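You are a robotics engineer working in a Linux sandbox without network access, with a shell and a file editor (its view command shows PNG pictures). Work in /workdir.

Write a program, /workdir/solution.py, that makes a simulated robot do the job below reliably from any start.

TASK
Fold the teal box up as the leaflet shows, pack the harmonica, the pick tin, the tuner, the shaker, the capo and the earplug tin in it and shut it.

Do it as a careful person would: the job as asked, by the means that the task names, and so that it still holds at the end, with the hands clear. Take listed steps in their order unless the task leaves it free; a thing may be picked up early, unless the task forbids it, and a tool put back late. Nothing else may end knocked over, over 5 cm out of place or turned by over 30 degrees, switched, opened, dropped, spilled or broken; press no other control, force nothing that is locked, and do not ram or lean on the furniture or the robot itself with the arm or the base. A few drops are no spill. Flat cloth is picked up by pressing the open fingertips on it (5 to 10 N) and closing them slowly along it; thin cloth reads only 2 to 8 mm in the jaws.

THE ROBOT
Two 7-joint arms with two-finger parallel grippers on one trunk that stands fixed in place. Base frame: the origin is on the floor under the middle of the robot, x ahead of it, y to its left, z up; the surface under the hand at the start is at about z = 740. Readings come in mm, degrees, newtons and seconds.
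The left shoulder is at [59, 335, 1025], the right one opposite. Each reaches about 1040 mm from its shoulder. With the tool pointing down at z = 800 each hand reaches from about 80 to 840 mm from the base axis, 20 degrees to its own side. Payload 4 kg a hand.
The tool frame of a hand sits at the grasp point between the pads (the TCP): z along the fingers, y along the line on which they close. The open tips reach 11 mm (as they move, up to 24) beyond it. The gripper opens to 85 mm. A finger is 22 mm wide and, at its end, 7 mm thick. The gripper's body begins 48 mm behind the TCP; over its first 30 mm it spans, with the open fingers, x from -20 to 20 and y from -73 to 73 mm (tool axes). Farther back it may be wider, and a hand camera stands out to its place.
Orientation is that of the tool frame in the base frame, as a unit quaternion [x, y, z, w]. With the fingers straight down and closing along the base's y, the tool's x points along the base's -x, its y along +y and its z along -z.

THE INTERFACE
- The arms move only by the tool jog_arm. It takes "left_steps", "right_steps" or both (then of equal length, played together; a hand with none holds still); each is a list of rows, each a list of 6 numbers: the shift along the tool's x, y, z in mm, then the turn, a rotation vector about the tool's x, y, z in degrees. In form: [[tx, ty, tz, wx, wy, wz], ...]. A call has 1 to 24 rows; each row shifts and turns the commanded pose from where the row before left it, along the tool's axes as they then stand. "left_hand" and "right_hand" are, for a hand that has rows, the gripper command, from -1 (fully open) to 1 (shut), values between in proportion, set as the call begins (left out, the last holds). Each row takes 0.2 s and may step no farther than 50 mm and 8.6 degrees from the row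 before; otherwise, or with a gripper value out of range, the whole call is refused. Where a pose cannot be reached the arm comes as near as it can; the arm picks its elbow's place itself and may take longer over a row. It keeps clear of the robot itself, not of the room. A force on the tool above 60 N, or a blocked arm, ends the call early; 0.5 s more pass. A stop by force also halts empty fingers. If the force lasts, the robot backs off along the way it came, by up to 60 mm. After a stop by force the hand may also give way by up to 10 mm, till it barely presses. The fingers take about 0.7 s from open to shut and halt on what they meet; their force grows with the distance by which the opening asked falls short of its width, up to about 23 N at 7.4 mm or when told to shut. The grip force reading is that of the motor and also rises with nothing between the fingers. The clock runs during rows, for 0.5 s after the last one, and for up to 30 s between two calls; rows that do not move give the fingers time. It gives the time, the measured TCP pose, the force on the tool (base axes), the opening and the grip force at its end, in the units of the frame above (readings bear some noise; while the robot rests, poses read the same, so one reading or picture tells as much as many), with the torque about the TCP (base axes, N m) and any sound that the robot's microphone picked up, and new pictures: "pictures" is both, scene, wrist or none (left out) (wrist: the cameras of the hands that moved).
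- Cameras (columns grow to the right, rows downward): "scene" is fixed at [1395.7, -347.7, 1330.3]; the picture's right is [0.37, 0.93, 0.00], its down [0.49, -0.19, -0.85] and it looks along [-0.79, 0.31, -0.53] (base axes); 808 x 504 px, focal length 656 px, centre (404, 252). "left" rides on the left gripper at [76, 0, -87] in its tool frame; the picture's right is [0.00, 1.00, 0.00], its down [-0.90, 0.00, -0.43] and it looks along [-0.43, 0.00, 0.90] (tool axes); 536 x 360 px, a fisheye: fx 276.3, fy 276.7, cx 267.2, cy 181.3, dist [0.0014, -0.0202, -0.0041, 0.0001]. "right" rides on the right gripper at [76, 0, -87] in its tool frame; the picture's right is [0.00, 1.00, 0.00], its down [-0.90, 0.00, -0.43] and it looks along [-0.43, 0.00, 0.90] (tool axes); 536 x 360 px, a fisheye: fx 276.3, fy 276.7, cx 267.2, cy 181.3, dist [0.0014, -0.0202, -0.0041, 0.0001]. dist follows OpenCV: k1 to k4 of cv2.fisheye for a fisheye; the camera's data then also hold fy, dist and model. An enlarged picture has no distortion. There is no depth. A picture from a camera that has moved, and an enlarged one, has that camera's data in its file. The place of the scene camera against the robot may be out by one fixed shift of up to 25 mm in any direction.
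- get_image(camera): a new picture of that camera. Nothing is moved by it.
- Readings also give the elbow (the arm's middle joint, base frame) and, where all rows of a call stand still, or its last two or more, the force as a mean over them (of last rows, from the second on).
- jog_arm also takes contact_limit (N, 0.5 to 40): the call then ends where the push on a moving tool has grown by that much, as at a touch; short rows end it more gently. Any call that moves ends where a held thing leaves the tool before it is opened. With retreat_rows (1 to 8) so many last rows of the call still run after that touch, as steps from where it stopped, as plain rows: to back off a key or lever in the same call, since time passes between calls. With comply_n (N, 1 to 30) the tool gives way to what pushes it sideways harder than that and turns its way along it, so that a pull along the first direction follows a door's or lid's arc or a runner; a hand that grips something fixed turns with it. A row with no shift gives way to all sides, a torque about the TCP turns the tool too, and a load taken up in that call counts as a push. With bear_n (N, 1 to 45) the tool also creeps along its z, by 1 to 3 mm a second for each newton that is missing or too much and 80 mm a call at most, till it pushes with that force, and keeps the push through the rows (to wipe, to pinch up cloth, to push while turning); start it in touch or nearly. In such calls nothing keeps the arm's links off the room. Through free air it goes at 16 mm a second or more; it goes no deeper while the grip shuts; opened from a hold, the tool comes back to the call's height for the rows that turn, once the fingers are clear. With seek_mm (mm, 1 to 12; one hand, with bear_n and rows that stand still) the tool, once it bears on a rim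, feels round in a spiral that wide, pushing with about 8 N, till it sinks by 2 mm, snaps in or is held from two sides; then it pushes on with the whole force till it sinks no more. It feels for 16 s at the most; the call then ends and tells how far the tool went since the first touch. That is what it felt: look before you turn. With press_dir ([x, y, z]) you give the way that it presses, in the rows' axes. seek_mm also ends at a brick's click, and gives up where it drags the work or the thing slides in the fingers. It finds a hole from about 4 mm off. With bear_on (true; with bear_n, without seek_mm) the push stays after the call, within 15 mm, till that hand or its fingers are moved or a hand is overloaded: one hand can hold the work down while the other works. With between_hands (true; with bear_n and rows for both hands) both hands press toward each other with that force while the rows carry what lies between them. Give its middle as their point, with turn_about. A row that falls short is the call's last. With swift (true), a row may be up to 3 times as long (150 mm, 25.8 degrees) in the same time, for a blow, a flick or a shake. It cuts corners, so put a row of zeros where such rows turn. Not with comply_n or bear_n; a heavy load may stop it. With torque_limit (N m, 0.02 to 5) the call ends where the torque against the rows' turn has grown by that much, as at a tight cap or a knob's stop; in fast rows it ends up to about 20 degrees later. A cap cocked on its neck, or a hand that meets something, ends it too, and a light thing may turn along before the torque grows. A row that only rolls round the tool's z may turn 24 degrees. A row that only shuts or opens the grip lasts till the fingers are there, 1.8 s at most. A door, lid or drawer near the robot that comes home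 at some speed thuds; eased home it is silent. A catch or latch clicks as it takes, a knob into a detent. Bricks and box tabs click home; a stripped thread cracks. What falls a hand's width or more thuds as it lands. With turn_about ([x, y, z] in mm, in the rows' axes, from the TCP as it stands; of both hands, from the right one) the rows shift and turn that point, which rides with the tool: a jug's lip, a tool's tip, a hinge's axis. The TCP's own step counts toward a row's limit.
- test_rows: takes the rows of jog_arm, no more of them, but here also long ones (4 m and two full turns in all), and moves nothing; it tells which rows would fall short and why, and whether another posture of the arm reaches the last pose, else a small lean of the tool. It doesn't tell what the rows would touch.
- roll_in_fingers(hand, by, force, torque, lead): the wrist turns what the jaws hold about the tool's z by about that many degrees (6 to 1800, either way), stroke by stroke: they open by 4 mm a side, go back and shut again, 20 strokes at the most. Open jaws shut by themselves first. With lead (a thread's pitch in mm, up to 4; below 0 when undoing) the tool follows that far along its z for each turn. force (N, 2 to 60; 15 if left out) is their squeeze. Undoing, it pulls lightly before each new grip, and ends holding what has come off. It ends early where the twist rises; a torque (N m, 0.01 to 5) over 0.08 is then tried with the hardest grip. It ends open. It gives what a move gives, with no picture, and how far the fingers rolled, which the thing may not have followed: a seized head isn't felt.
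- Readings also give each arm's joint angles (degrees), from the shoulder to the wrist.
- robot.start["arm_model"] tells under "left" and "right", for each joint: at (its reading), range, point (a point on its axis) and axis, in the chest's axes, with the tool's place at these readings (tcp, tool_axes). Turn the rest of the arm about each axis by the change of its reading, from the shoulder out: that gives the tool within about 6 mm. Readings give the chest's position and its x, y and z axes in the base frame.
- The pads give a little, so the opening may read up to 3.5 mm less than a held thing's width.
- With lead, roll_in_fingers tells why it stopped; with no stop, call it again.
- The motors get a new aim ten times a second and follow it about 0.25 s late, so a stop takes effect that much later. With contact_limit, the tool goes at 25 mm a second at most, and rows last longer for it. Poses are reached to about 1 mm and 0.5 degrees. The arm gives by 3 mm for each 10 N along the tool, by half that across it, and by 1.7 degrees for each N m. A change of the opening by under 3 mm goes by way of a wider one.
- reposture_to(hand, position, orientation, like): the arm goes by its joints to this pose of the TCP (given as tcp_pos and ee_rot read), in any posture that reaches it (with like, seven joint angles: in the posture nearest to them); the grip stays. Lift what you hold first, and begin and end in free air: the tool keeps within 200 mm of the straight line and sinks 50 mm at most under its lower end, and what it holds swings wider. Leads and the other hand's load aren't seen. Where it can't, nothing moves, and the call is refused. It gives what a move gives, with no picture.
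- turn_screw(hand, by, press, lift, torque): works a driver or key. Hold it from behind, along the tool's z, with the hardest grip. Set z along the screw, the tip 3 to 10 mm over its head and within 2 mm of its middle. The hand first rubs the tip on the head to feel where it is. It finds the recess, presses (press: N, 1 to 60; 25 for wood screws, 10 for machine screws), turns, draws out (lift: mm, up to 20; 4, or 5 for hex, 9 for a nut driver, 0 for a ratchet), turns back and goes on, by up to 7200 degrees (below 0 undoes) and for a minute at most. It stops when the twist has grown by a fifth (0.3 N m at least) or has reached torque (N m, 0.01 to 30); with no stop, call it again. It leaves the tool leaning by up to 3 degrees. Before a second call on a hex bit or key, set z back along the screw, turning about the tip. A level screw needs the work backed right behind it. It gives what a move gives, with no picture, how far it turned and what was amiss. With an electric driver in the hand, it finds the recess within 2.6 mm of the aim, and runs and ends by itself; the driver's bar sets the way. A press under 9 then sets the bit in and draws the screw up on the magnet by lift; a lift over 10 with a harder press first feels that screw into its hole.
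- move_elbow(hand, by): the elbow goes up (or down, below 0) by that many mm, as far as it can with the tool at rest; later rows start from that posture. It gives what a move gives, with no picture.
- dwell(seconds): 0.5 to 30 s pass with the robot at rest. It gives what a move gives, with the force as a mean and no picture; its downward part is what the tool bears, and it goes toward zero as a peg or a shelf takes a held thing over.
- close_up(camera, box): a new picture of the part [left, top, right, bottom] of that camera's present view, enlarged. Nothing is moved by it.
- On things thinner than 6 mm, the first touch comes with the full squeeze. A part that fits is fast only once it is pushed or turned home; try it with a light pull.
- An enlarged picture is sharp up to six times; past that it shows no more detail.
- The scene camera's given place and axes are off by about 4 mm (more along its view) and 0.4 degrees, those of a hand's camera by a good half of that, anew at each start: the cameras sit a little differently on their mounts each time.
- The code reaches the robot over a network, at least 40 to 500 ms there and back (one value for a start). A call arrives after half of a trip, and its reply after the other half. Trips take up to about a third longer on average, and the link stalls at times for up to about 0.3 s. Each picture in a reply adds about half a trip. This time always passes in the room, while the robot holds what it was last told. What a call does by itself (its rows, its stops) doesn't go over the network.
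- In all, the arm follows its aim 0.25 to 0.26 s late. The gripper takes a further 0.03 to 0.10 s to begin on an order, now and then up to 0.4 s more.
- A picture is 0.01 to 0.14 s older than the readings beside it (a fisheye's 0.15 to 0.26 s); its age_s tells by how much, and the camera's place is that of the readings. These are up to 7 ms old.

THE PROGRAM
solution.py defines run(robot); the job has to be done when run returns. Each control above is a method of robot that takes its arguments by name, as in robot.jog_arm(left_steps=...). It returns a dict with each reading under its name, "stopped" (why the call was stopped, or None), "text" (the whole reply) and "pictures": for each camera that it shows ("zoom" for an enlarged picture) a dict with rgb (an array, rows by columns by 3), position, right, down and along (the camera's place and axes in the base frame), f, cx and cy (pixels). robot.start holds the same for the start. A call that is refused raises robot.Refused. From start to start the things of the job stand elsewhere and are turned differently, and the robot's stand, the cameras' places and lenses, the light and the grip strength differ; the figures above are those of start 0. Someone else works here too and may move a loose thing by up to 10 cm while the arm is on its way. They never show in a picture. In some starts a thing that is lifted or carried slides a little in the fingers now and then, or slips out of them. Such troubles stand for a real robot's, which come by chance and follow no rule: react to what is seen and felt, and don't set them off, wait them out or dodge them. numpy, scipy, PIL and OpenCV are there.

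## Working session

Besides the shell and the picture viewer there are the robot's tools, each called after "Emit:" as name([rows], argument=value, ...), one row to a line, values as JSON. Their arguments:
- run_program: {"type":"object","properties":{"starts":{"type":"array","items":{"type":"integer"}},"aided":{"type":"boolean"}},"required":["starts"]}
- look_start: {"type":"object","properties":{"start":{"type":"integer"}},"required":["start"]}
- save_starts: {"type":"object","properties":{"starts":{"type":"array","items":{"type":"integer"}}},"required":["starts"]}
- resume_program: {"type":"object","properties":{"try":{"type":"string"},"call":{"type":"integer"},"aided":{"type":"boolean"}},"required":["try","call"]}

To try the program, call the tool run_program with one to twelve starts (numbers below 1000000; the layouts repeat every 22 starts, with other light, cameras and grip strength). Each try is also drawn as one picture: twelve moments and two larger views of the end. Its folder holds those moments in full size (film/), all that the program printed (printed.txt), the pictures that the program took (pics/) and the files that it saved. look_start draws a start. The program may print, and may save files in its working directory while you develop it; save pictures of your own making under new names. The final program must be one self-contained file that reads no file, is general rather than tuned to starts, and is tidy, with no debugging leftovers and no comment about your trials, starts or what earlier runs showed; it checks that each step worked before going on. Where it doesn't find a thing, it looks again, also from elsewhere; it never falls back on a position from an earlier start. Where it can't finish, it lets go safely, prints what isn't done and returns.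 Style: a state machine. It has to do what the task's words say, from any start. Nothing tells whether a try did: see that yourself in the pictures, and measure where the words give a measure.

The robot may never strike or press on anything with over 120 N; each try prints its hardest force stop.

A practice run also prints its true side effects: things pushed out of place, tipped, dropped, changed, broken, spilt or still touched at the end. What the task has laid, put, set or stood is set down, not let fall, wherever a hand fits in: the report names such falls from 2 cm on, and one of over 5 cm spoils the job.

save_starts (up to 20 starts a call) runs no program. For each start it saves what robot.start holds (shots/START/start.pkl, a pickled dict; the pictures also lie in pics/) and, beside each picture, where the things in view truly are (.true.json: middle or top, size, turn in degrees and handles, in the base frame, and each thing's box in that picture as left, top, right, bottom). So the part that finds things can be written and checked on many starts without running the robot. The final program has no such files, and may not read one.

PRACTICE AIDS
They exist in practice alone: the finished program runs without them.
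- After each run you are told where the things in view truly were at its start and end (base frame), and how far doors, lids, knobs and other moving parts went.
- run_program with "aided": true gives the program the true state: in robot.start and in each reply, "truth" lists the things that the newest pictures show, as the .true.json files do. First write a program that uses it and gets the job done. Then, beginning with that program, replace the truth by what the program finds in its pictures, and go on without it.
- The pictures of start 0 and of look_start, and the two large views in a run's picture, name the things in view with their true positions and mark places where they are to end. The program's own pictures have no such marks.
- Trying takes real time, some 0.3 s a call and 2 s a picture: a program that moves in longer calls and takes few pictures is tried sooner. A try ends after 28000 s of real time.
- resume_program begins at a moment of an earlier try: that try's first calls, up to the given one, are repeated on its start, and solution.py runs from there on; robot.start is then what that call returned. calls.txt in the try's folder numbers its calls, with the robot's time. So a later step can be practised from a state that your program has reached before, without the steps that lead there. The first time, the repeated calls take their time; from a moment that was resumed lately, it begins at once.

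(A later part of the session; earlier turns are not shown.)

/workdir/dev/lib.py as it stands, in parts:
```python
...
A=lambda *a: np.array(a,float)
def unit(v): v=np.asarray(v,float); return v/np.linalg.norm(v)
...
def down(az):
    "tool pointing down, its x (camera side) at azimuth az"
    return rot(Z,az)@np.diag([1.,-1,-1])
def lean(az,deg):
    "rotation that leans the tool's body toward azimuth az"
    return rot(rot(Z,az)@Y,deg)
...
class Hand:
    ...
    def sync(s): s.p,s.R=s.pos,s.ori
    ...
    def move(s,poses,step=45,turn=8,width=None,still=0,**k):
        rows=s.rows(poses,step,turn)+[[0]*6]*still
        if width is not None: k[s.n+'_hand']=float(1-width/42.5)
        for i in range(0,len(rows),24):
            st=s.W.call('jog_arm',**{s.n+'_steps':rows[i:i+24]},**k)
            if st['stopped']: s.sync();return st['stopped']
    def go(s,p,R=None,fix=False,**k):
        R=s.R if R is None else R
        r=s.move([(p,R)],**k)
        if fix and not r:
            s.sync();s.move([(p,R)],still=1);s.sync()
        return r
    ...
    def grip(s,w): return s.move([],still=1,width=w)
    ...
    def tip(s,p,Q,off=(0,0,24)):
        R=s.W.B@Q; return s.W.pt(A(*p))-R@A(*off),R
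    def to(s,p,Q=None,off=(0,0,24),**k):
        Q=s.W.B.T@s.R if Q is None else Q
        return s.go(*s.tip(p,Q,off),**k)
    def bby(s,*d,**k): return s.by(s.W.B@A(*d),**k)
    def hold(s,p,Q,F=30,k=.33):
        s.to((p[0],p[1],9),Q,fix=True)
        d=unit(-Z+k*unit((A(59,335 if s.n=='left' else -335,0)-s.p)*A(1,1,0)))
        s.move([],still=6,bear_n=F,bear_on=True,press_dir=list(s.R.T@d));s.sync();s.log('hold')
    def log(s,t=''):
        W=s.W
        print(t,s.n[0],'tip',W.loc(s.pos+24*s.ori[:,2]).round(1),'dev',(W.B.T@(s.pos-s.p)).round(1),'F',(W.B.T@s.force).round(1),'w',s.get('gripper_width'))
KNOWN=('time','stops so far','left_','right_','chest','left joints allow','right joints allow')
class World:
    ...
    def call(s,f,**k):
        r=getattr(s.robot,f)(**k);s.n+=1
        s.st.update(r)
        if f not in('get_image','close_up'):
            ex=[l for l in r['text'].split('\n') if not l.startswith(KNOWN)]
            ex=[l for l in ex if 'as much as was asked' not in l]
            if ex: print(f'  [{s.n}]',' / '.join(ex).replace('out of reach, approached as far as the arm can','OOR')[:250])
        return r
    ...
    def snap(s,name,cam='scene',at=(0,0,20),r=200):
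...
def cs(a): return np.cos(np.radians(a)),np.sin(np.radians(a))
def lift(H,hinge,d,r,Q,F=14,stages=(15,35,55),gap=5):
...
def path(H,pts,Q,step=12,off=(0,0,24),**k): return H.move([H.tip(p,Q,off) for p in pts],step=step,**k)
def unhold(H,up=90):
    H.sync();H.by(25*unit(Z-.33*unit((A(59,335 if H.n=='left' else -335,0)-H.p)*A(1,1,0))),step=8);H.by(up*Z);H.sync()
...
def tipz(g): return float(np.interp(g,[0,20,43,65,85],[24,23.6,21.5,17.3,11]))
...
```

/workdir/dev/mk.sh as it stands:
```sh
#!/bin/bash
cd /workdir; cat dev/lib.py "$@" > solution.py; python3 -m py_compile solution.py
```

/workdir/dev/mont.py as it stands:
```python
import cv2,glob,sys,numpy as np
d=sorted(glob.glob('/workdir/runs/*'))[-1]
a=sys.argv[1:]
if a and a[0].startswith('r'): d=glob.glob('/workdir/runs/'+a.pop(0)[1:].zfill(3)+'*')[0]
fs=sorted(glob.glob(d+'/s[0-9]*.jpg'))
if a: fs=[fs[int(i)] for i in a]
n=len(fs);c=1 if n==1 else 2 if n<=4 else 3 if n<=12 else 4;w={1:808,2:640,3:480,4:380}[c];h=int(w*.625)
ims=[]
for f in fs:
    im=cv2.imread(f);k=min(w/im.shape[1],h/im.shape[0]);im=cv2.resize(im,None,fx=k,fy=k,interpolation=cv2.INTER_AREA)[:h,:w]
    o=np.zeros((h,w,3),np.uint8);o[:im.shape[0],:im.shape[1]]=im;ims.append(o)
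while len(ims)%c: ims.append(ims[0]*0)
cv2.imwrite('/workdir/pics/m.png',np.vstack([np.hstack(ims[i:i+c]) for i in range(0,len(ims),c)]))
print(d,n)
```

Emit:
resume_program(try="017_start19", call=101, aided=true)

```text
start 19: the program ran to its end; ended at 226 s after 31 calls; force stops 0; side effects: fan box is still touched; fan box front is still touched; fan box inner is still touched; picture: runs/019_start19/film.png
truly, at the start (base frame, mm): teal box middle [569.0, -30.0, 741.0], turned -14.0 degrees; harmonica middle [315.0, -121.0, 750.0], turned -10.0 degrees; teal box inside top [569.0, -28.0, 743.0], turned -14.0 degrees; pick tin middle [335.0, 191.0, 748.0], turned 82.0 degrees; tuner middle [329.0, 73.0, 751.0], turned -8.0 degrees; shaker middle [753.0, -117.0, 750.0], turned 168.0 degrees; capo middle [846.0, -171.0, 749.0], turned -92.0 degrees; earplug tin middle [778.0, -187.0, 749.0], turned 123.0 degrees; teal box left lid wing middle [507.0, 179.0, 741.0], turned to 0.0 degrees (shut 90.0, open 0.0); leaflet middle [565.0, 384.0, 873.0], turned 0.0 degrees; teal box inner wall middle [533.0, -174.0, 741.0], turned to 0.0 degrees (shut 90.0, open 0.0); teal box wall top middle [540.0, -148.0, 741.0], turned to -0.0 degrees (shut 90.0, open 0.0); teal box left back ear middle [475.0, 91.0, 741.0], turned to 0.0 degrees (shut 90.0, open 0.0); teal box lid middle [613.0, 150.0, 741.0], turned to -0.0 degrees (shut 90.0, open 0.0); teal box front wall middle [546.0, -122.0, 741.0], turned to -0.0 degrees (shut 90.0, open 0.0); teal box lid flap middle [634.0, 233.0, 741.0], turned to 0.0 degrees (shut 90.0, open 0.0)
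truly, at the end (base frame, mm): teal box middle [543.0, -53.0, 741.0], turned -5.0 degrees; harmonica middle [315.0, -121.0, 750.0], turned -10.0 degrees; teal box inside top [543.0, -52.0, 743.0], turned -5.0 degrees; pick tin middle [335.0, 191.0, 748.0], turned 82.0 degrees; tuner middle [329.0, 73.0, 751.0], turned -8.0 degrees; shaker middle [753.0, -117.0, 750.0], turned 168.0 degrees; capo middle [846.0, -171.0, 749.0], turned -92.0 degrees; earplug tin middle [778.0, -187.0, 749.0], turned 123.0 degrees; teal box wall top middle [537.0, -120.0, 791.0], turned to 42.2 degrees (shut 90.0, open 0.0); teal box inner wall middle [539.0, -94.0, 795.0], turned to 40.2 degrees (shut 90.0, open 0.0); teal box front wall middle [536.0, -123.0, 765.0], turned to 92.9 degrees (shut 90.0, open 0.0); teal box back wall middle [552.0, 41.0, 741.0], turned to 0.2 degrees (shut 90.0, open 0.0); teal box right front ear middle [611.0, -118.0, 769.0], turned to 109.8 degrees (shut 90.0, open 0.0); teal box left front ear middle [464.0, -104.0, 769.0], turned to 110.2 degrees (shut 90.0, open 0.0); teal box left side middle [443.0, -44.0, 765.0], turned to 79.9 degrees (shut 90.0, open 0.0); teal box right side middle [643.0, -63.0, 765.0], turned to 80.0 degrees (shut 90.0, open 0.0)
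truly, parts that move: teal box left lid wing turns from 90 (shut) to 0 (open) degrees: 0 at the start, 0 to 0 on the way, 0 at the end; teal box inner wall turns from 90 (shut) to 0 (open) degrees: 0 at the start, 0 to 58.3 on the way, 40.2 at the end; teal box wall top turns from 90 (shut) to 0 (open) degrees: -0 at the start, -0 to 77.7 on the way, 42.2 at the end; teal box left back ear turns from 90 (shut) to 0 (open) degrees: 0 at the start, -1.2 to 0 on the way, -1.1 at the end; teal box lid turns from 90 (shut) to 0 (open) degrees: -0 at the start, -0.2 to -0 on the way, -0.2 at the end; teal box front wall turns from 90 (shut) to 0 (open) degrees: -0 at the start, -0.1 to 92.9 on the way, 92.9 at the end; teal box lid flap turns from 90 (shut) to 0 (open) degrees: 0 at the start, 0 to 0 on the way, 0 at the end; teal box back wall turns from 90 (shut) to 0 (open) degrees: 0.4 at the start, 0 to 0.4 on the way, 0.2 at the end
hold l tip [-1.1 25.   5.9] dev [0. 0. 0.] F [-2.9  0.2 35.8] w 0.1
#10 rel [542.0, -54.0, 741.0] -5.0 0 {'iw': 31.9, 'wt': 36.7, 'fw': 4.8, 'ls': 78.6, 'rs': 78.6, 'rfe': 71.3, 'lbe': -1.1}
bear r tip [  -0.4 -134.     0.2] dev [ 0.7  8.4 -0.3] F [ -1.4 -13.2   2.2] w 0.0
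#16 bear [542.0, -54.0, 741.0] -5.0 0 {'iw': 36.4, 'wt': 56.6, 'fw': 4.5, 'rfe': 71.3, 'lfe': 70.9, 'ls': 78.6, 'rs': 78.6}
lifted r tip [  0.5 -92.7  34.1] dev [ 1.4 28.1 -7.4] F [ 0.5 -3.9  1.6] w 0.0
#20 lift [543.0, -53.0, 741.0] -5.0 0 {'wt': 34.1, 'iw': 30.9, 'fw': 78.2, 'rfe': 86.3, 'lfe': 86.6, 'ls': 71.4, 'rs': 71.8}
#22 rel [543.0, -53.0, 741.0] -5.0 0 {'iw': 30.9, 'wt': 34.1, 'fw': 36.8, 'lfe': 70.8, 'rfe': 71.3, 'ls': 71.4, 'rs': 71.8}
up r tip [  1.3 -61.6  52.7] dev [ 1.2 -3.3  0.7] F [ 0.2 -4.7  3.6] w 46.6
#27 up [543.0, -53.0, 741.0] -5.0 0 {'wt': 33.1, 'iw': 30.3, 'fw': 81.7, 'rfe': 91.9, 'lfe': 92.1, 'ls': 69.9, 'rs': 70.2}
a38 r tip [  1.1 -54.7  45.8] dev [1.1 0.7 2.4] F [-0.9 -0.8  4.8] w 43.3
#29 a38 [543.0, -53.0, 741.0] -5.0 0 {'wt': 38.2, 'iw': 37.2, 'fw': 91.1, 'rfe': 108.7, 'lfe': 109.0, 'ls': 75.6, 'rs': 75.8}
  [30] stopped in row 4 (right hand): the held thing left the tool; the commanded pose is now the measured one
a24 r tip [  1.3 -52.6  44.3] dev [0. 0. 0.] F [-0.8 -2.   3.7] w 40.6
#31 a24 [543.0, -53.0, 741.0] -5.0 0 {'wt': 42.1, 'iw': 40.2, 'fw': 92.9, 'rfe': 109.8, 'lfe': 110.2, 'ls': 79.9, 'rs': 80.0}
```

```bash
cd /workdir && python3 dev/mont.py
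```

```text
/workdir/runs/019_start19 7
```

View /workdir/pics/m.png

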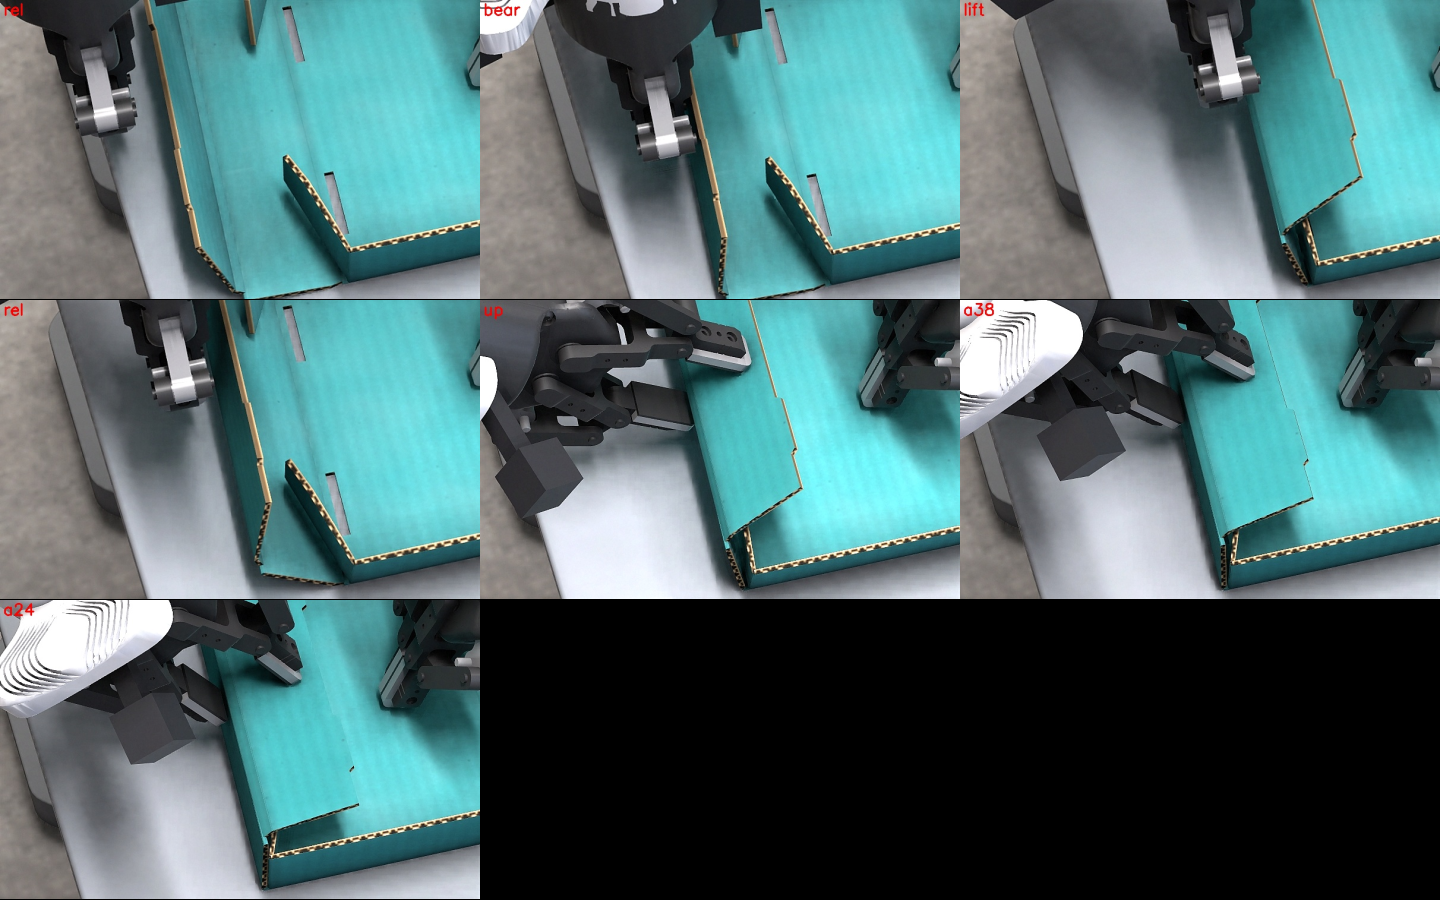

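```bash
cd /workdir && cat > dev/e10.py <<'E'
def run(robot):
    W=World(robot);L,H=W.L,W.R
    sn=lambda n:W.snap(n,at=(0,-60,20),r=130)
    def P(v,w,a,g): return H.tip((0,v,w),lean(-90,a)@down(0),(0,g/2,tipz(g)))
    for v,w,a,g in [(-77,29,24,39),(-77,26,16,36),(-76,22,8,33),(-74,14,0,28),(-74,13,0,16)]:
        for i in range(3):
            r=H.go(*P(v,w,a,g),width=g,turn=4,step=4,contact_limit=25)
            if not r or 'held' not in r: break
        H.log(f'a{a}');sn(f'a{a}')
        if r: return
    H.grip(0);H.log('pinch');sn('pinch')
    H.grip(30);H.bby(0,0,90);sn('rel')
E
dev/mk.sh dev/e10.py
```

```text
(no output)
```

Emit:
resume_program(try="019_start19", call=132, aided=true)

```text
start 19: the program ran to its end; ended at 240 s after 17 calls; force stops 0; side effects: fan box is still touched; picture: runs/020_start19/film.png
truly, at the start (base frame, mm): teal box middle [569.0, -30.0, 741.0], turned -14.0 degrees; harmonica middle [315.0, -121.0, 750.0], turned -10.0 degrees; teal box inside top [569.0, -28.0, 743.0], turned -14.0 degrees; pick tin middle [335.0, 191.0, 748.0], turned 82.0 degrees; tuner middle [329.0, 73.0, 751.0], turned -8.0 degrees; shaker middle [753.0, -117.0, 750.0], turned 168.0 degrees; capo middle [846.0, -171.0, 749.0], turned -92.0 degrees; earplug tin middle [778.0, -187.0, 749.0], turned 123.0 degrees; teal box left lid wing middle [507.0, 179.0, 741.0], turned to 0.0 degrees (shut 90.0, open 0.0); leaflet middle [565.0, 384.0, 873.0], turned 0.0 degrees; teal box inner wall middle [533.0, -174.0, 741.0], turned to 0.0 degrees (shut 90.0, open 0.0); teal box wall top middle [540.0, -148.0, 741.0], turned to -0.0 degrees (shut 90.0, open 0.0); teal box left back ear middle [475.0, 91.0, 741.0], turned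 to 0.0 degrees (shut 90.0, open 0.0); teal box lid middle [613.0, 150.0, 741.0], turned to -0.0 degrees (shut 90.0, open 0.0); teal box front wall middle [546.0, -122.0, 741.0], turned to -0.0 degrees (shut 90.0, open 0.0); teal box lid flap middle [634.0, 233.0, 741.0], turned to 0.0 degrees (shut 90.0, open 0.0)
truly, at the end (base frame, mm): teal box middle [543.0, -53.0, 741.0], turned -5.0 degrees; harmonica middle [315.0, -121.0, 750.0], turned -10.0 degrees; teal box inside top [543.0, -52.0, 743.0], turned -5.0 degrees; pick tin middle [335.0, 191.0, 748.0], turned 82.0 degrees; tuner middle [329.0, 73.0, 751.0], turned -8.0 degrees; shaker middle [753.0, -117.0, 750.0], turned 168.0 degrees; capo middle [846.0, -171.0, 749.0], turned -92.0 degrees; earplug tin middle [778.0, -187.0, 749.0], turned 123.0 degrees; teal box back wall middle [552.0, 41.0, 741.0], turned to 0.2 degrees (shut 90.0, open 0.0); teal box wall top middle [537.0, -122.0, 790.0], turned to 70.7 degrees (shut 90.0, open 0.0); teal box inner wall middle [537.0, -118.0, 768.0], turned to 108.0 degrees (shut 90.0, open 0.0); teal box front wall middle [536.0, -125.0, 765.0], turned to 89.8 degrees (shut 90.0, open 0.0); teal box left side middle [446.0, -44.0, 765.0], turned to 88.4 degrees (shut 90.0, open 0.0); teal box right side middle [640.0, -63.0, 765.0], turned to 88.4 degrees (shut 90.0, open 0.0); teal box left back ear middle [455.0, 50.0, 765.0], turned to -1.1 degrees (shut 90.0, open 0.0); teal box right back ear middle [649.0, 32.0, 765.0], turned to -1.1 degrees (shut 90.0, open 0.0)
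truly, parts that move: teal box left lid wing turns from 90 (shut) to 0 (open) degrees: 0 at the start, 0 to 0 on the way, 0 at the end; teal box inner wall turns from 90 (shut) to 0 (open) degrees: 0 at the start, 0 to 109.5 on the way, 108 at the end; teal box wall top turns from 90 (shut) to 0 (open) degrees: -0 at the start, -0 to 78.8 on the way, 70.7 at the end; teal box left back ear turns from 90 (shut) to 0 (open) degrees: 0 at the start, -1.1 to 0 on the way, -1.1 at the end; teal box lid turns from 90 (shut) to 0 (open) degrees: -0 at the start, -0.3 to -0 on the way, -0 at the end; teal box front wall turns from 90 (shut) to 0 (open) degrees: -0 at the start, -0.1 to 92.9 on the way, 89.8 at the end; teal box lid flap turns from 90 (shut) to 0 (open) degrees: 0 at the start, 0 to 0 on the way, 0 at the end; teal box back wall turns from 90 (shut) to 0 (open) degrees: 0.4 at the start, 0 to 0.4 on the way, 0.2 at the end
a24 r tip [  1.6 -54.7  40.4] dev [1.5 3.5 5.4] F [-0.1  1.4 10. ] w 40.9
#3 a24 [543.0, -53.0, 741.0] -5.0 0 {'wt': 46.0, 'iw': 48.2, 'fw': 91.9, 'rfe': 106.7, 'lfe': 106.4, 'ls': 83.3, 'rs': 83.3, 'lbe': -1.1}
a16 r tip [  1.7 -55.6  41.2] dev [ 1.6  3.2 11.9] F [-4.1 -1.8 21.8] w 38.5
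#5 a16 [543.0, -53.0, 741.0] -5.0 0 {'wt': 42.1, 'iw': 57.1, 'fw': 91.7, 'rfe': 105.8, 'lfe': 105.4, 'ls': 84.0, 'rs': 84.1, 'lbe': -1.1}
a8 r tip [  1.6 -54.5  40.3] dev [ 1.4  4.5 17.5] F [-5.4 -1.3 28.6] w 36.7
#7 a8 [543.0, -53.0, 741.0] -5.0 0 {'wt': 34.3, 'iw': 74.1, 'fw': 91.2, 'rfe': 102.7, 'lfe': 102.3, 'ls': 85.2, 'rs': 85.3, 'lbe': -1.1}
  [8] stopped in row 3 (right hand): the held thing left the tool; the commanded pose is now the measured one
a0 r tip [  0.8 -59.5  14.9] dev [0.7 0.4 2. ] F [1.  0.8 3.6] w 28.4
#10 a0 [543.0, -53.0, 741.0] -5.0 0 {'iw': 72.2, 'wt': 78.8, 'fw': 89.1, 'rfe': 90.8, 'lfe': 90.8, 'ls': 88.2, 'rs': 88.2, 'lbe': -1.1}
a0 r tip [  0.8 -65.3  14.8] dev [0.7 0.6 2.1] F [1.1 0.7 1.4] w 17.1
#12 a0 [543.0, -53.0, 741.0] -5.0 0 {'wt': 78.6, 'iw': 89.0, 'fw': 88.7, 'rfe': 89.6, 'lfe': 89.6, 'ls': 88.4, 'rs': 88.4, 'lbe': -1.1}
pinch r tip [  0.6 -68.8  14.9] dev [ 0.5 -2.7  2.2] F [ 1.4 -4.2  5.9] w 9.0
#14 pinch [543.0, -53.0, 741.0] -5.0 0 {'wt': 70.6, 'iw': 109.5, 'fw': 90.0, 'rfe': 89.6, 'lfe': 89.6, 'ls': 88.4, 'rs': 88.4, 'lbe': -1.1}
#17 rel [543.0, -53.0, 741.0] -5.0 0 {'wt': 70.7, 'iw': 108.0, 'fw': 89.8, 'ls': 88.4, 'rs': 88.4, 'lbe': -1.1, 'rbe': -1.1, 'rfe': 89.6}
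```

```bash
cd /workdir && python3 dev/mont.py
```

```text
/workdir/runs/020_start19 7
```

View /workdir/pics/m.png

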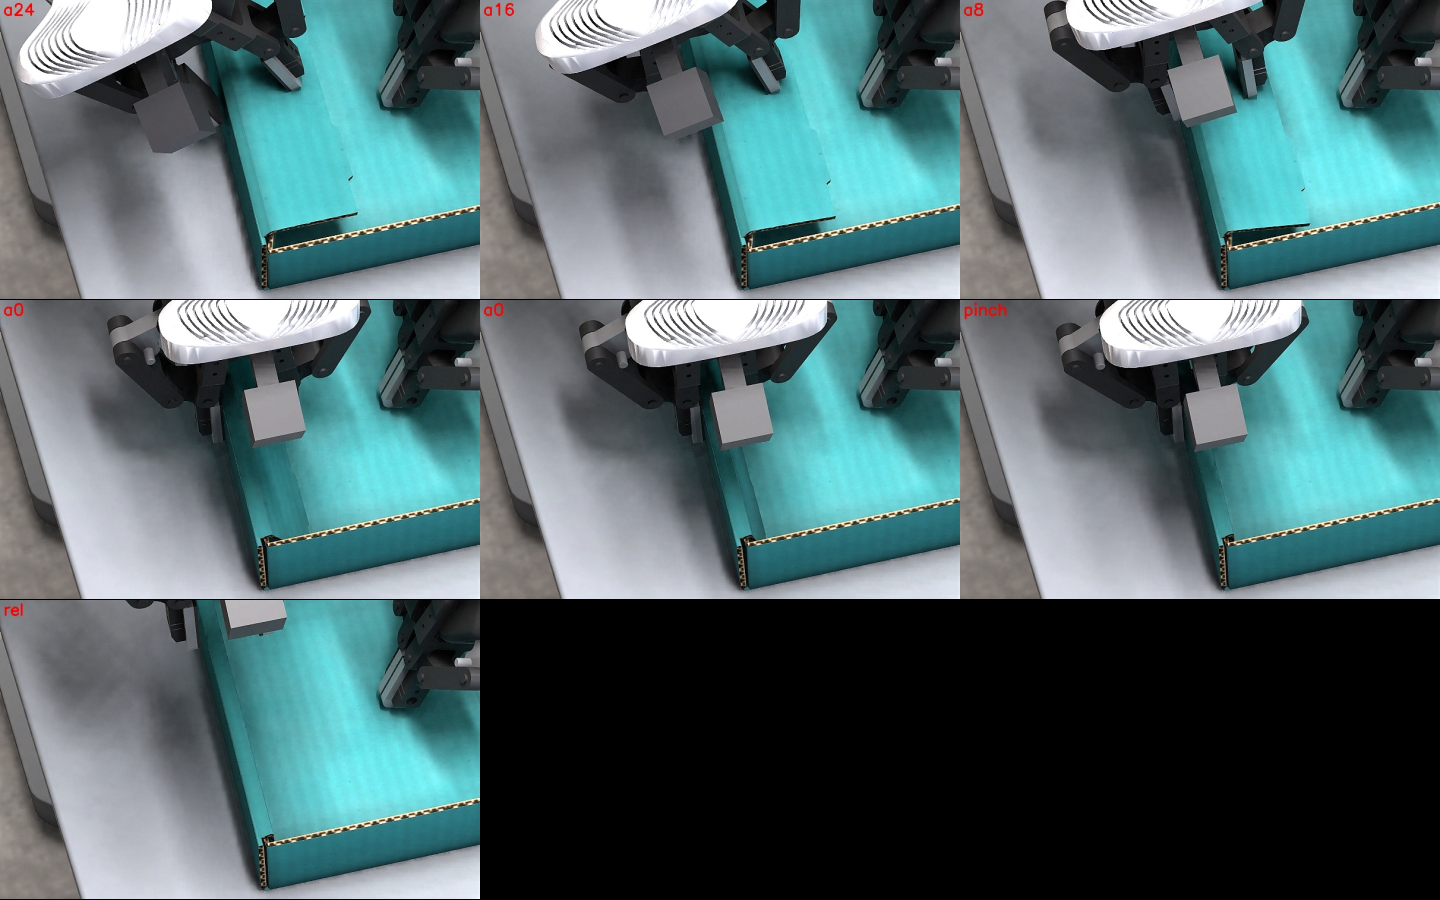

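```bash
cd /workdir
cat > dev/e11.py <<'E'
def bear(H,s,amax=150,L=54):
    def at(a,w=22,r=L-14,gap=0):
        c,n=cs(a);o=11*abs(c)+11*abs(n)*(a>20)*.8+1.5+gap;o=min(o,14+gap)
        return H.tip((s*(97-r*n+o*c),(68.2+r*c+o*n),w),down(0))
    H.go(*at(0,85,gap=12));H.go(*at(0,gap=12))
    H.move([at(a) for a in np.linspace(0,amax,14)],step=15,still=10);H.log('ear');H.W.snap('emax',at=(s*60,70,20),r=130)
    H.move([at(a) for a in (120,100,80,60)],step=15)
    H.go(*at(55,85));H.W.snap('up',at=(s*60,70,20),r=130)
def flap(H,hinge,d,r,Q,Q2,shift=(0,0,0)):
    W=H.W;sn=lambda n:W.snap(n,at=(*hinge,20),r=130)
    lift(H,hinge,d,r,Q,F=16);sn('lift')
    d=A(*d,0);h=A(*hinge,0)
    H.bby(*(30*d+8*Z),step=10);H.sync()
    path(H,[h+(r+14)*d+7*Z,h+30*d+8*Z,h+10*d+22*Z],Q,step=10)
    h=h+shift
    path(H,[h-8*d+24*Z,h-22*d+18*Z,h-24*d+5*Z],Q2,step=6,still=10);H.log('flat');sn('flat');W.call('dwell',seconds=4)
    path(H,[h-20*d+25*Z,h-0*d+32*Z,h+20*d+32*Z,h+20*d+80*Z],Q2,step=12);sn('rel')
def run(robot):
    W=World(robot);L,R=W.L,W.R
    R.to((0,-67,65),down(-90),width=0,fix=True)
    R.move([],still=8,bear_n=25);R.log('top');print(W.st['text']);W.snap('top',at=(0,-60,20),r=130)
    R.sync();R.bby(0,0,40);unhold(L)
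    L.to((130,110,100),down(0))
    QH=lean(-90,15)@down(0);R.to((0,-15,80),QH);R.hold((0,-15),QH,25)
    bear(L,1);L.to((0,150,100));L.to((-130,150,100));bear(L,-1)
    L.to((-150,190,90));unhold(R,60)
    QH=lean(-90,35)@down(0);R.to((0,175,90),QH);R.hold((0,175),QH,35)
    flap(L,(-91.9,190),(-1,0),38.8,down(0),lean(180,20)@down(0),(0,10,0))
    L.to((-110,290,100),down(-45));L.to((0,300,90),down(-90))
    flap(L,(0,251.6),(0,1),38.4,down(-90),lean(90,20)@down(-90))
    L.to((110,290,100),down(-45));L.to((150,200,90),down(0))
    flap(L,(91.9,195),(1,0),38.8,down(0),down(0),(0,15,0))
E
dev/mk.sh dev/e11.py; tail -2 runs/020_start19/calls.txt
```

```text
148 239.4 s jog_arm
149 239.5 s close_up
```

Emit:
resume_program(try="020_start19", call=149, aided=true)

```text
start 19: the program ran to its end; ended at 388 s after 88 calls; force stops 0; side effects: fan box lid is still touched; picture: runs/021_start19/film.png
truly, at the start (base frame, mm): teal box middle [569.0, -30.0, 741.0], turned -14.0 degrees; harmonica middle [315.0, -121.0, 750.0], turned -10.0 degrees; teal box inside top [569.0, -28.0, 743.0], turned -14.0 degrees; pick tin middle [335.0, 191.0, 748.0], turned 82.0 degrees; tuner middle [329.0, 73.0, 751.0], turned -8.0 degrees; shaker middle [753.0, -117.0, 750.0], turned 168.0 degrees; capo middle [846.0, -171.0, 749.0], turned -92.0 degrees; earplug tin middle [778.0, -187.0, 749.0], turned 123.0 degrees; teal box left lid wing middle [507.0, 179.0, 741.0], turned to 0.0 degrees (shut 90.0, open 0.0); leaflet middle [565.0, 384.0, 873.0], turned 0.0 degrees; teal box inner wall middle [533.0, -174.0, 741.0], turned to 0.0 degrees (shut 90.0, open 0.0); teal box wall top middle [540.0, -148.0, 741.0], turned to -0.0 degrees (shut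 90.0, open 0.0); teal box left back ear middle [475.0, 91.0, 741.0], turned to 0.0 degrees (shut 90.0, open 0.0); teal box lid middle [613.0, 150.0, 741.0], turned to -0.0 degrees (shut 90.0, open 0.0); teal box front wall middle [546.0, -122.0, 741.0], turned to -0.0 degrees (shut 90.0, open 0.0); teal box lid flap middle [634.0, 233.0, 741.0], turned to 0.0 degrees (shut 90.0, open 0.0)
truly, at the end (base frame, mm): teal box middle [539.0, -60.0, 742.0], turned -6.0 degrees; harmonica middle [315.0, -121.0, 750.0], turned -10.0 degrees; teal box inside top [539.0, -59.0, 743.0], turned -6.0 degrees; pick tin middle [335.0, 191.0, 748.0], turned 82.0 degrees; tuner middle [329.0, 73.0, 751.0], turned -8.0 degrees; shaker middle [753.0, -117.0, 750.0], turned 168.0 degrees; capo middle [846.0, -171.0, 749.0], turned -92.0 degrees; earplug tin middle [778.0, -187.0, 749.0], turned 123.0 degrees; teal box lid middle [557.0, 124.0, 741.0], turned to 0.1 degrees (shut 90.0, open 0.0); teal box back wall middle [549.0, 35.0, 741.0], turned to -0.1 degrees (shut 90.0, open 0.0); teal box lid flap middle [563.0, 186.0, 760.0], turned to 101.6 degrees (shut 90.0, open 0.0); teal box left lid wing middle [470.0, 136.0, 759.0], turned to 101.8 degrees (shut 90.0, open 0.0); teal box right lid wing middle [646.0, 118.0, 759.0], turned to 101.9 degrees (shut 90.0, open 0.0); teal box left back ear middle [476.0, 18.0, 765.0], turned to 83.0 degrees (shut 90.0, open 0.0); teal box right back ear middle [617.0, 4.0, 765.0], turned to 82.2 degrees (shut 90.0, open 0.0); teal box left side middle [443.0, -51.0, 765.0], turned to 89.2 degrees (shut 90.0, open 0.0)
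truly, parts that move: teal box left lid wing turns from 90 (shut) to 0 (open) degrees: 0 at the start, 0 to 172 on the way, 101.8 at the end; teal box inner wall turns from 90 (shut) to 0 (open) degrees: 0 at the start, 0 to 109.5 on the way, 88.9 at the end; teal box wall top turns from 90 (shut) to 0 (open) degrees: -0 at the start, -0 to 90.3 on the way, 90.2 at the end; teal box left back ear turns from 90 (shut) to 0 (open) degrees: 0 at the start, -1.1 to 150.1 on the way, 83 at the end; teal box lid turns from 90 (shut) to 0 (open) degrees: -0 at the start, -0 to 0.2 on the way, 0.1 at the end; teal box front wall turns from 90 (shut) to 0 (open) degrees: -0 at the start, -0 to 92.9 on the way, 89.4 at the end; teal box lid flap turns from 90 (shut) to 0 (open) degrees: 0 at the start, 0 to 172 on the way, 101.6 at the end; teal box back wall turns from 90 (shut) to 0 (open) degrees: 0.2 at the start, -0.7 to 0.2 on the way, -0.1 at the end
42.0] -5.0 0 {'rbe': 148.9, 'iw': 89.9, 'fw': 89.3, 'wt': 89.3, 'rs': 89.2, 'rfe': 89.6, 'ls': 89.2, 'lbe': -1.0}
#20 up [541.0, -56.0, 742.0] -5.0 0 {'iw': 89.7, 'fw': 89.3, 'wt': 89.5, 'rfe': 89.6, 'rbe': 82.4, 'rs': 89.2, 'ls': 89.2}
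ear l tip [-64.1  39.6  22. ] dev [ 0.8 -0.9  0. ] F [ 0.6 -0.7 -0.5] w 0.1
#26 emax [541.0, -56.0, 741.0] -5.0 0 {'lbe': 150.1, 'iw': 89.0, 'fw': 89.3, 'wt': 90.1, 'ls': 89.2, 'rfe': 89.6, 'rs': 89.2, 'rbe': 82.4}
#29 up [541.0, -56.0, 741.0] -5.0 0 {'iw': 89.0, 'fw': 89.3, 'wt': 90.2, 'rfe': 89.6, 'lbe': 83.2, 'rs': 89.2, 'ls': 89.2, 'rbe': 82.4}
hold r tip [ -0.4 174.1   4.2] dev [0. 0. 0.] F [-2.6 -2.1 33.9] w 0.1
bear l tip [-142.2  189.5    0.5] dev [ 5.2 -0.2  0.2] F [-15.6  -0.9   5.1] w 0.1
lifted l tip [-116.7  190.3   35.2] dev [13.8  0.5  3.1] F [-10.5   2.9  11.3] w 0.1
#45 lift [543.0, -59.0, 742.0] -6.0 0 {'llw': 63.8, 'lbe': 83.1, 'rbe': 82.3, 'ls': 89.2, 'rs': 89.2}
flat l tip [-65.5 201.    8.1] dev [2.4 0.9 3. ] F [-1.4  2.5  8.3] w 0.1
#49 flat [544.0, -60.0, 742.0] -6.0 0 {'llw': 172.0, 'lbe': 83.1, 'rbe': 82.3, 'ls': 89.2, 'rs': 89.2}
#52 rel [544.0, -60.0, 742.0] -6.0 0 {'llw': 101.8, 'lbe': 83.1, 'rbe': 82.3, 'ls': 89.2, 'rs': 89.2}
bear l tip [  1.7 300.6   1.1] dev [ 1.2 -5.2  0.9] F [-0.3 14.3  2.4] w 0.1
lifted l tip [  1.1 275.3  36.6] dev [  0.6 -13.8   4.9] F [-4.3  8.8 11.2] w 0.1
#63 lift [543.0, -62.0, 742.0] -6.0 0 {'lf': 67.3, 'llw': 101.8, 'lbe': 83.1, 'rbe': 82.3, 'ls': 89.2}
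flat l tip [  0.8 225.4   8.7] dev [ 0.6 -2.2  3.6] F [ 0.7 -0.6  6.7] w 0.1
#67 flat [543.0, -62.0, 742.0] -6.0 0 {'lf': 171.3, 'llw': 101.8, 'lbe': 83.1, 'rbe': 82.3, 'ls': 89.2, 'rs': 89.2}
  [69] the left upper arm leant on something, up to 28 N
#70 rel [543.0, -62.0, 742.0] -6.0 0 {'lf': 101.6, 'llw': 101.8, 'lbe': 83.1, 'rbe': 82.3, 'ls': 89.2}
  [71] the left upper arm leant on something, up to 6 N
bear l tip [138.4 196.3   3.8] dev [-9.3  1.7  3.6] F [12.5  0.6 -0.1] w 0.1
lifted l tip [100.7 194.9  24.3] dev [-30.    0.3  -7.7] F [3.5 0.5 2.3] w 0.1
#81 lift [539.0, -60.0, 742.0] -6.0 0 {'rlw': 88.4, 'lf': 101.6, 'llw': 101.8, 'lbe': 83.1, 'rbe': 82.3, 'ls': 89.2, 'rs': 89.2}
flat l tip [ 67.  209.8   7.4] dev [-0.8 -0.3  2.4] F [-0.6  0.3  2.5] w 0.1
#85 flat [539.0, -60.0, 742.0] -6.0 0 {'rlw': 171.9, 'lf': 101.6, 'llw': 101.8, 'lbe': 83.1, 'rbe': 82.2, 'ls': 89.2, 'rs': 89.2}
#88 rel [539.0, -60.0, 742.0] -6.0 0 {'lf': 101.6, 'llw': 101.8, 'rlw': 101.9, 'lbe': 83.0, 'rbe': 82.2, 'ls': 89.2, 'rs': 89.2}
```

```bash
cd /workdir && python3 dev/mont.py
```

```text
/workdir/runs/021_start19 14
```

View /workdir/pics/m.png

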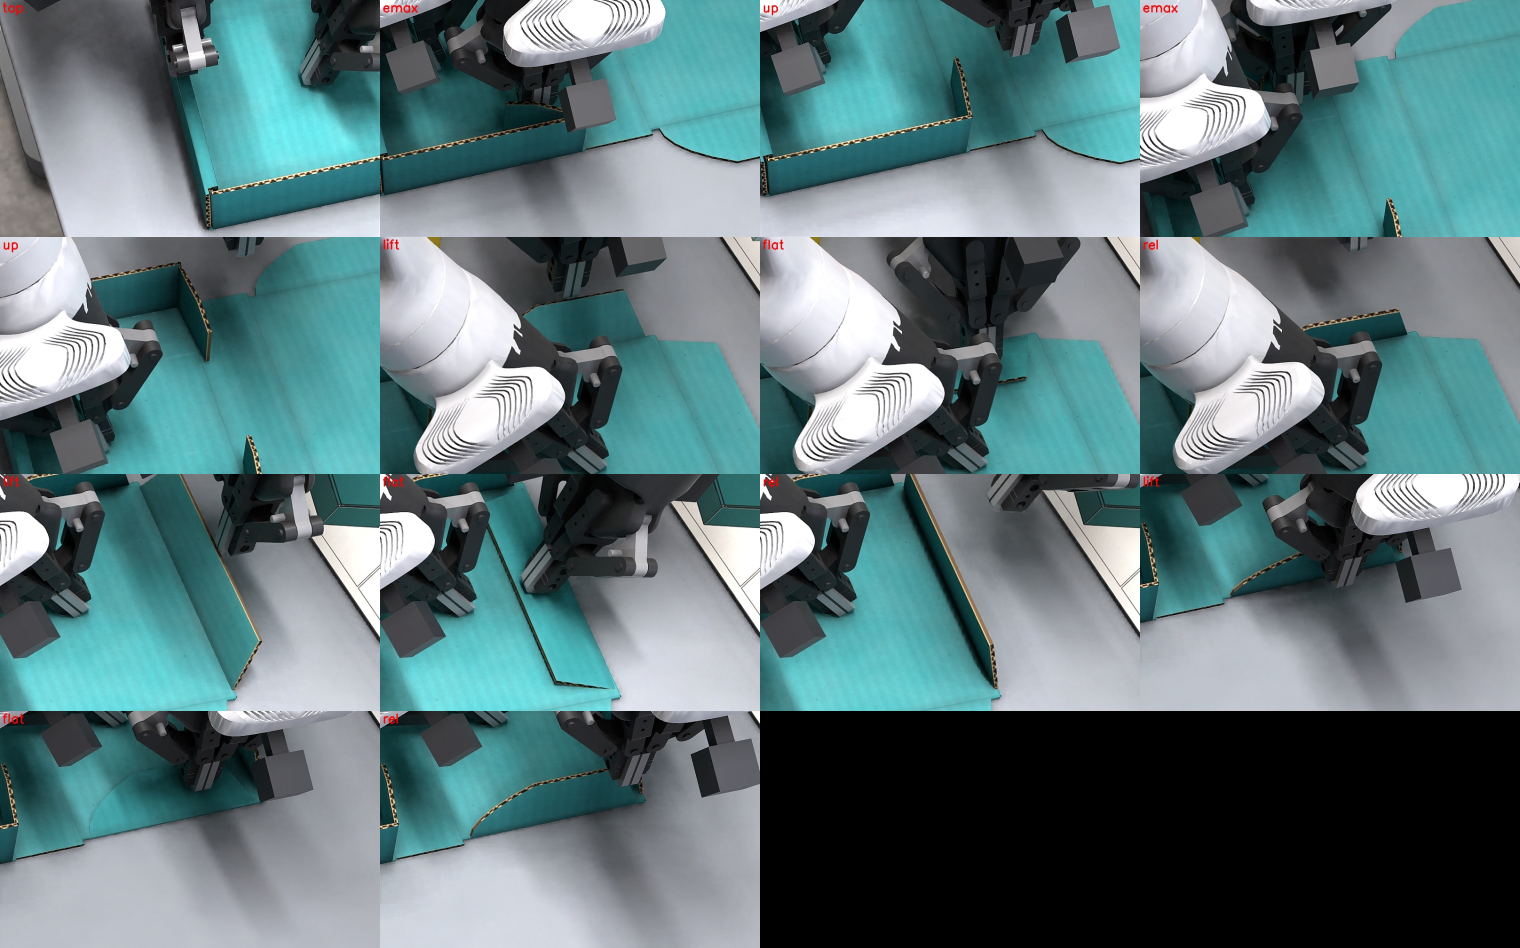

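```bash
cd /workdir && head -30 runs/021_start19/printed.txt | cut -c1-250; tail -1 runs/021_start19/calls.txt
```

```text
  [3] heard: click, click
top r tip [ -0.7 -65.8  49.8] dev [ -0.9   1.4 -15.2] F [-7.6 -2.7 24.9] w 0.1
time: 245.8
left_tcp_pos: [545.5, -19.4, 768.5]
left_ee_rot: [0.729, 0.661, -0.123, 0.129]
left_contact_force: [-2.5, 0.9, 36.2]
left_mean force: [-1.84, 1.72, 36.63]
left_still pressing with: 35
left_wrist_torque: [0.1, 0.01, -0.04]
left_gripper_width: 0.1
left_gripper_force: 16.2
left_joint angles: [32.4, 51.8, 11.0, 85.4, -42.6, 42.7, -78.8]
left_elbow: [344.4, 156.4, 1286.3]
right_tcp_pos: [536.7, -118.7, 813.8]
right_ee_rot: [-0.675, 0.738, 0.004, 0.001]
right_contact_force: [-7.8, -2.0, 24.9]
right_mean force: [-4.55, -1.07, 14.82]
right_wrist_torque: [-0.01, 0.16, 0.02]
right_gripper_width: 0.1
right_gripper_force: 15.8
right_joint angles: [39.9, 45.2, 27.9, 89.3, -25.6, 52.1, -98.1]
right_elbow: [297.4, -140.3, 1319.1]
right joints allow a turn about the tool's z of: [100.0, -340.0]
chest position: [-1.2, 0.1, 1024.8]
chest axes: [[1.0, 0.0, 0.0013], [0.0, 1.0, -0.0001], [-0.0013, 0.0001, 1.0]]
heard: click, click
#5 top [543.0, -53.0, 741.0] -5.0 0 {'wt': 83.9, 'iw': 95.2, 'fw': 90.6, 'rfe': 90.0, 'ls': 89.0, 'rs': 89.0, 'lbe': -1.1, 'rbe': -1.1}
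hold r tip [  1.  -16.3   3.7] dev [0. 0. 0.] F [ 2.   3.7 25. ] w 0.1
ear l tip [64.1 40.5 22.7] dev [-0.8 -0.   0.7] F [-1.   0.3  0. ] w 0.1
#17 emax [541.0, -56.0, 742.0] -5.0 0 {'rbe': 148.9, 'iw': 89.9, 'fw': 89.3, 'wt': 89.3, 'rs': 89.2, 'rfe': 89.6, 'ls': 89.2, 'lbe': -1.0}
237 387.7 s close_up
```

View /workdir/runs/021_start19/film.png

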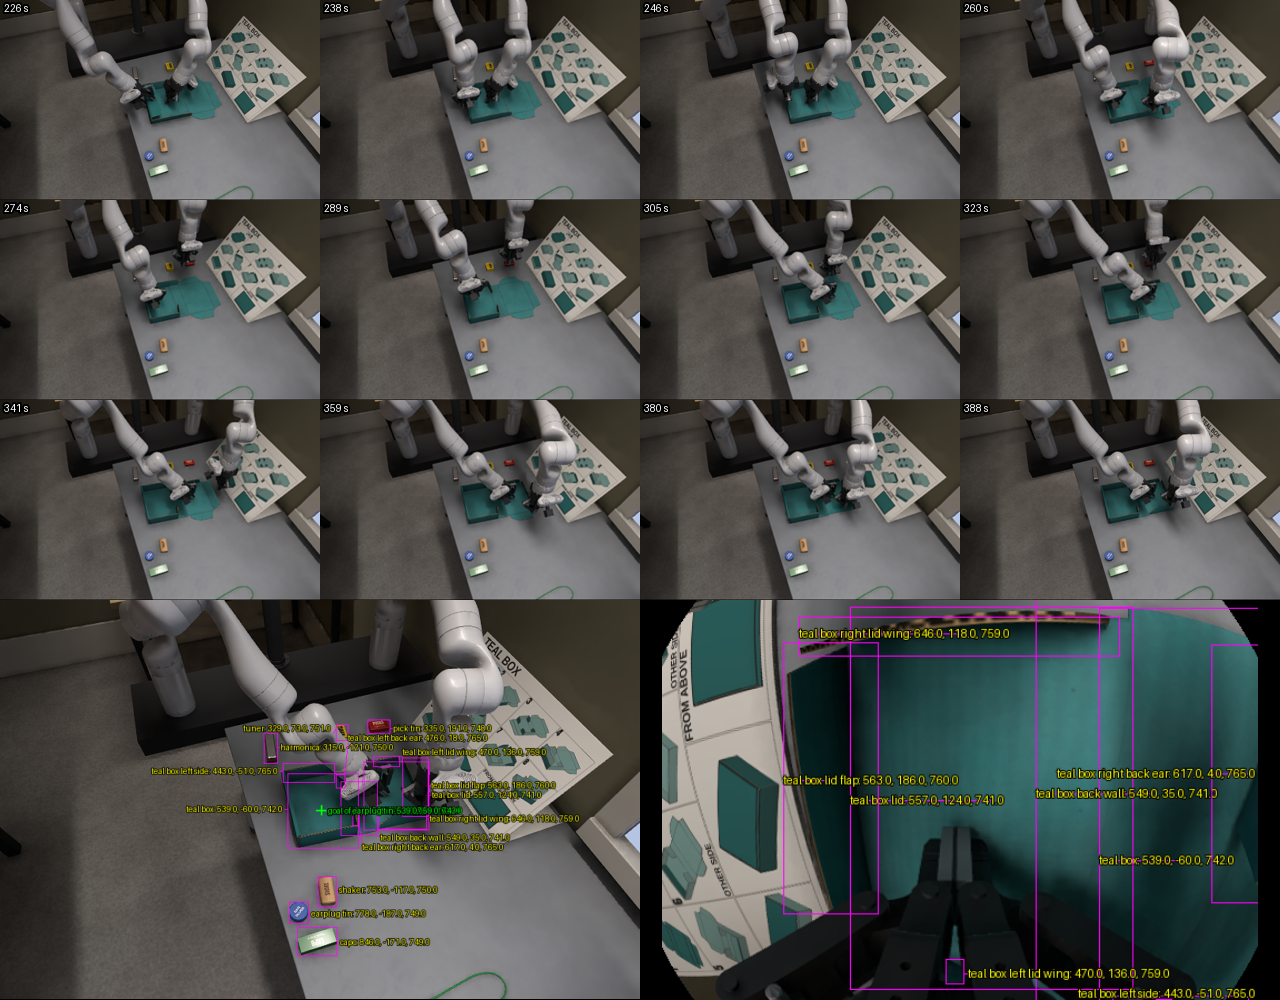

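```bash
cd /workdir && sed -i "s/,'w',s.get('gripper_width'))/,'w',s.get('gripper_width'),'elb',s.get('elbow').round())/" dev/lib.py && cat > dev/e12.py <<'E'
def lidpose(H,b,t,lam,s=108,deep=0):
    cb,sb=cs(b);ct,st=cs(t);cl,sl=cs(lam)
    n=A(0,st,-ct);x=A(0,cl,-sl)
    c=A(0,71.5+47.1*cb,2+47.1*sb)+s*A(0,ct,st)+(1.5-deep+22*max(0,-x@n))*n
    return H.tip(c,lean(90,lam)@down(90),(-11,0,24))
def run(robot):
    W=World(robot);L,R=W.L,W.R
    sn=lambda n:W.snap(n,at=(0,20,60),r=200)
    L.to((120,260,110),down(30));unhold(R,80)
    R.to((0,-60,110),lean(-90,20)@down(-45))
    QH=lean(-90,20)@down(-90);R.to((0,-76,58),QH,fix=True)
    d=unit(-Z+.33*unit((A(59,-335,0)-R.p)*A(1,1,0)))
    R.move([],still=6,bear_n=20,bear_on=True,press_dir=list(R.R.T@d));R.sync();R.log('hold')
    L.to((0,272,110),down(90))
    lift(L,(0,71.5),(0,1),181.5,down(90),F=5,stages=(6,20,45));sn('lift')
    L.move([L.tip((0,71.5+181*np.cos(np.radians(a))+11,181*np.sin(np.radians(a))-d),down(90)) for a,d in((55,6),(65,12),(75,18),(85,23))],step=15);L.log();sn('85')
    L.move([lidpose(L,85,t,(t-90)/4) for t in range(95,151,8)],step=15);L.log();sn('143')
    sn=lambda n:W.snap(n,at=(40,0,40),r=130)
    for b,t in ((83,158),(83,168),(88,175),(90,180)):
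        L.go(*lidpose(L,b,t,15),step=4,contact_limit=25);L.log();sn(str(t))
    L.go(*lidpose(L,90,180,15,deep=6),step=2);L.log();sn('press')
    W.call('dwell',seconds=6)
    L.bby(0,0,14,step=2);sn('rel')
    L.bby(0,0,80,step=10);sn('rel')
E
dev/mk.sh dev/e12.py
```

```text
(no output)
```

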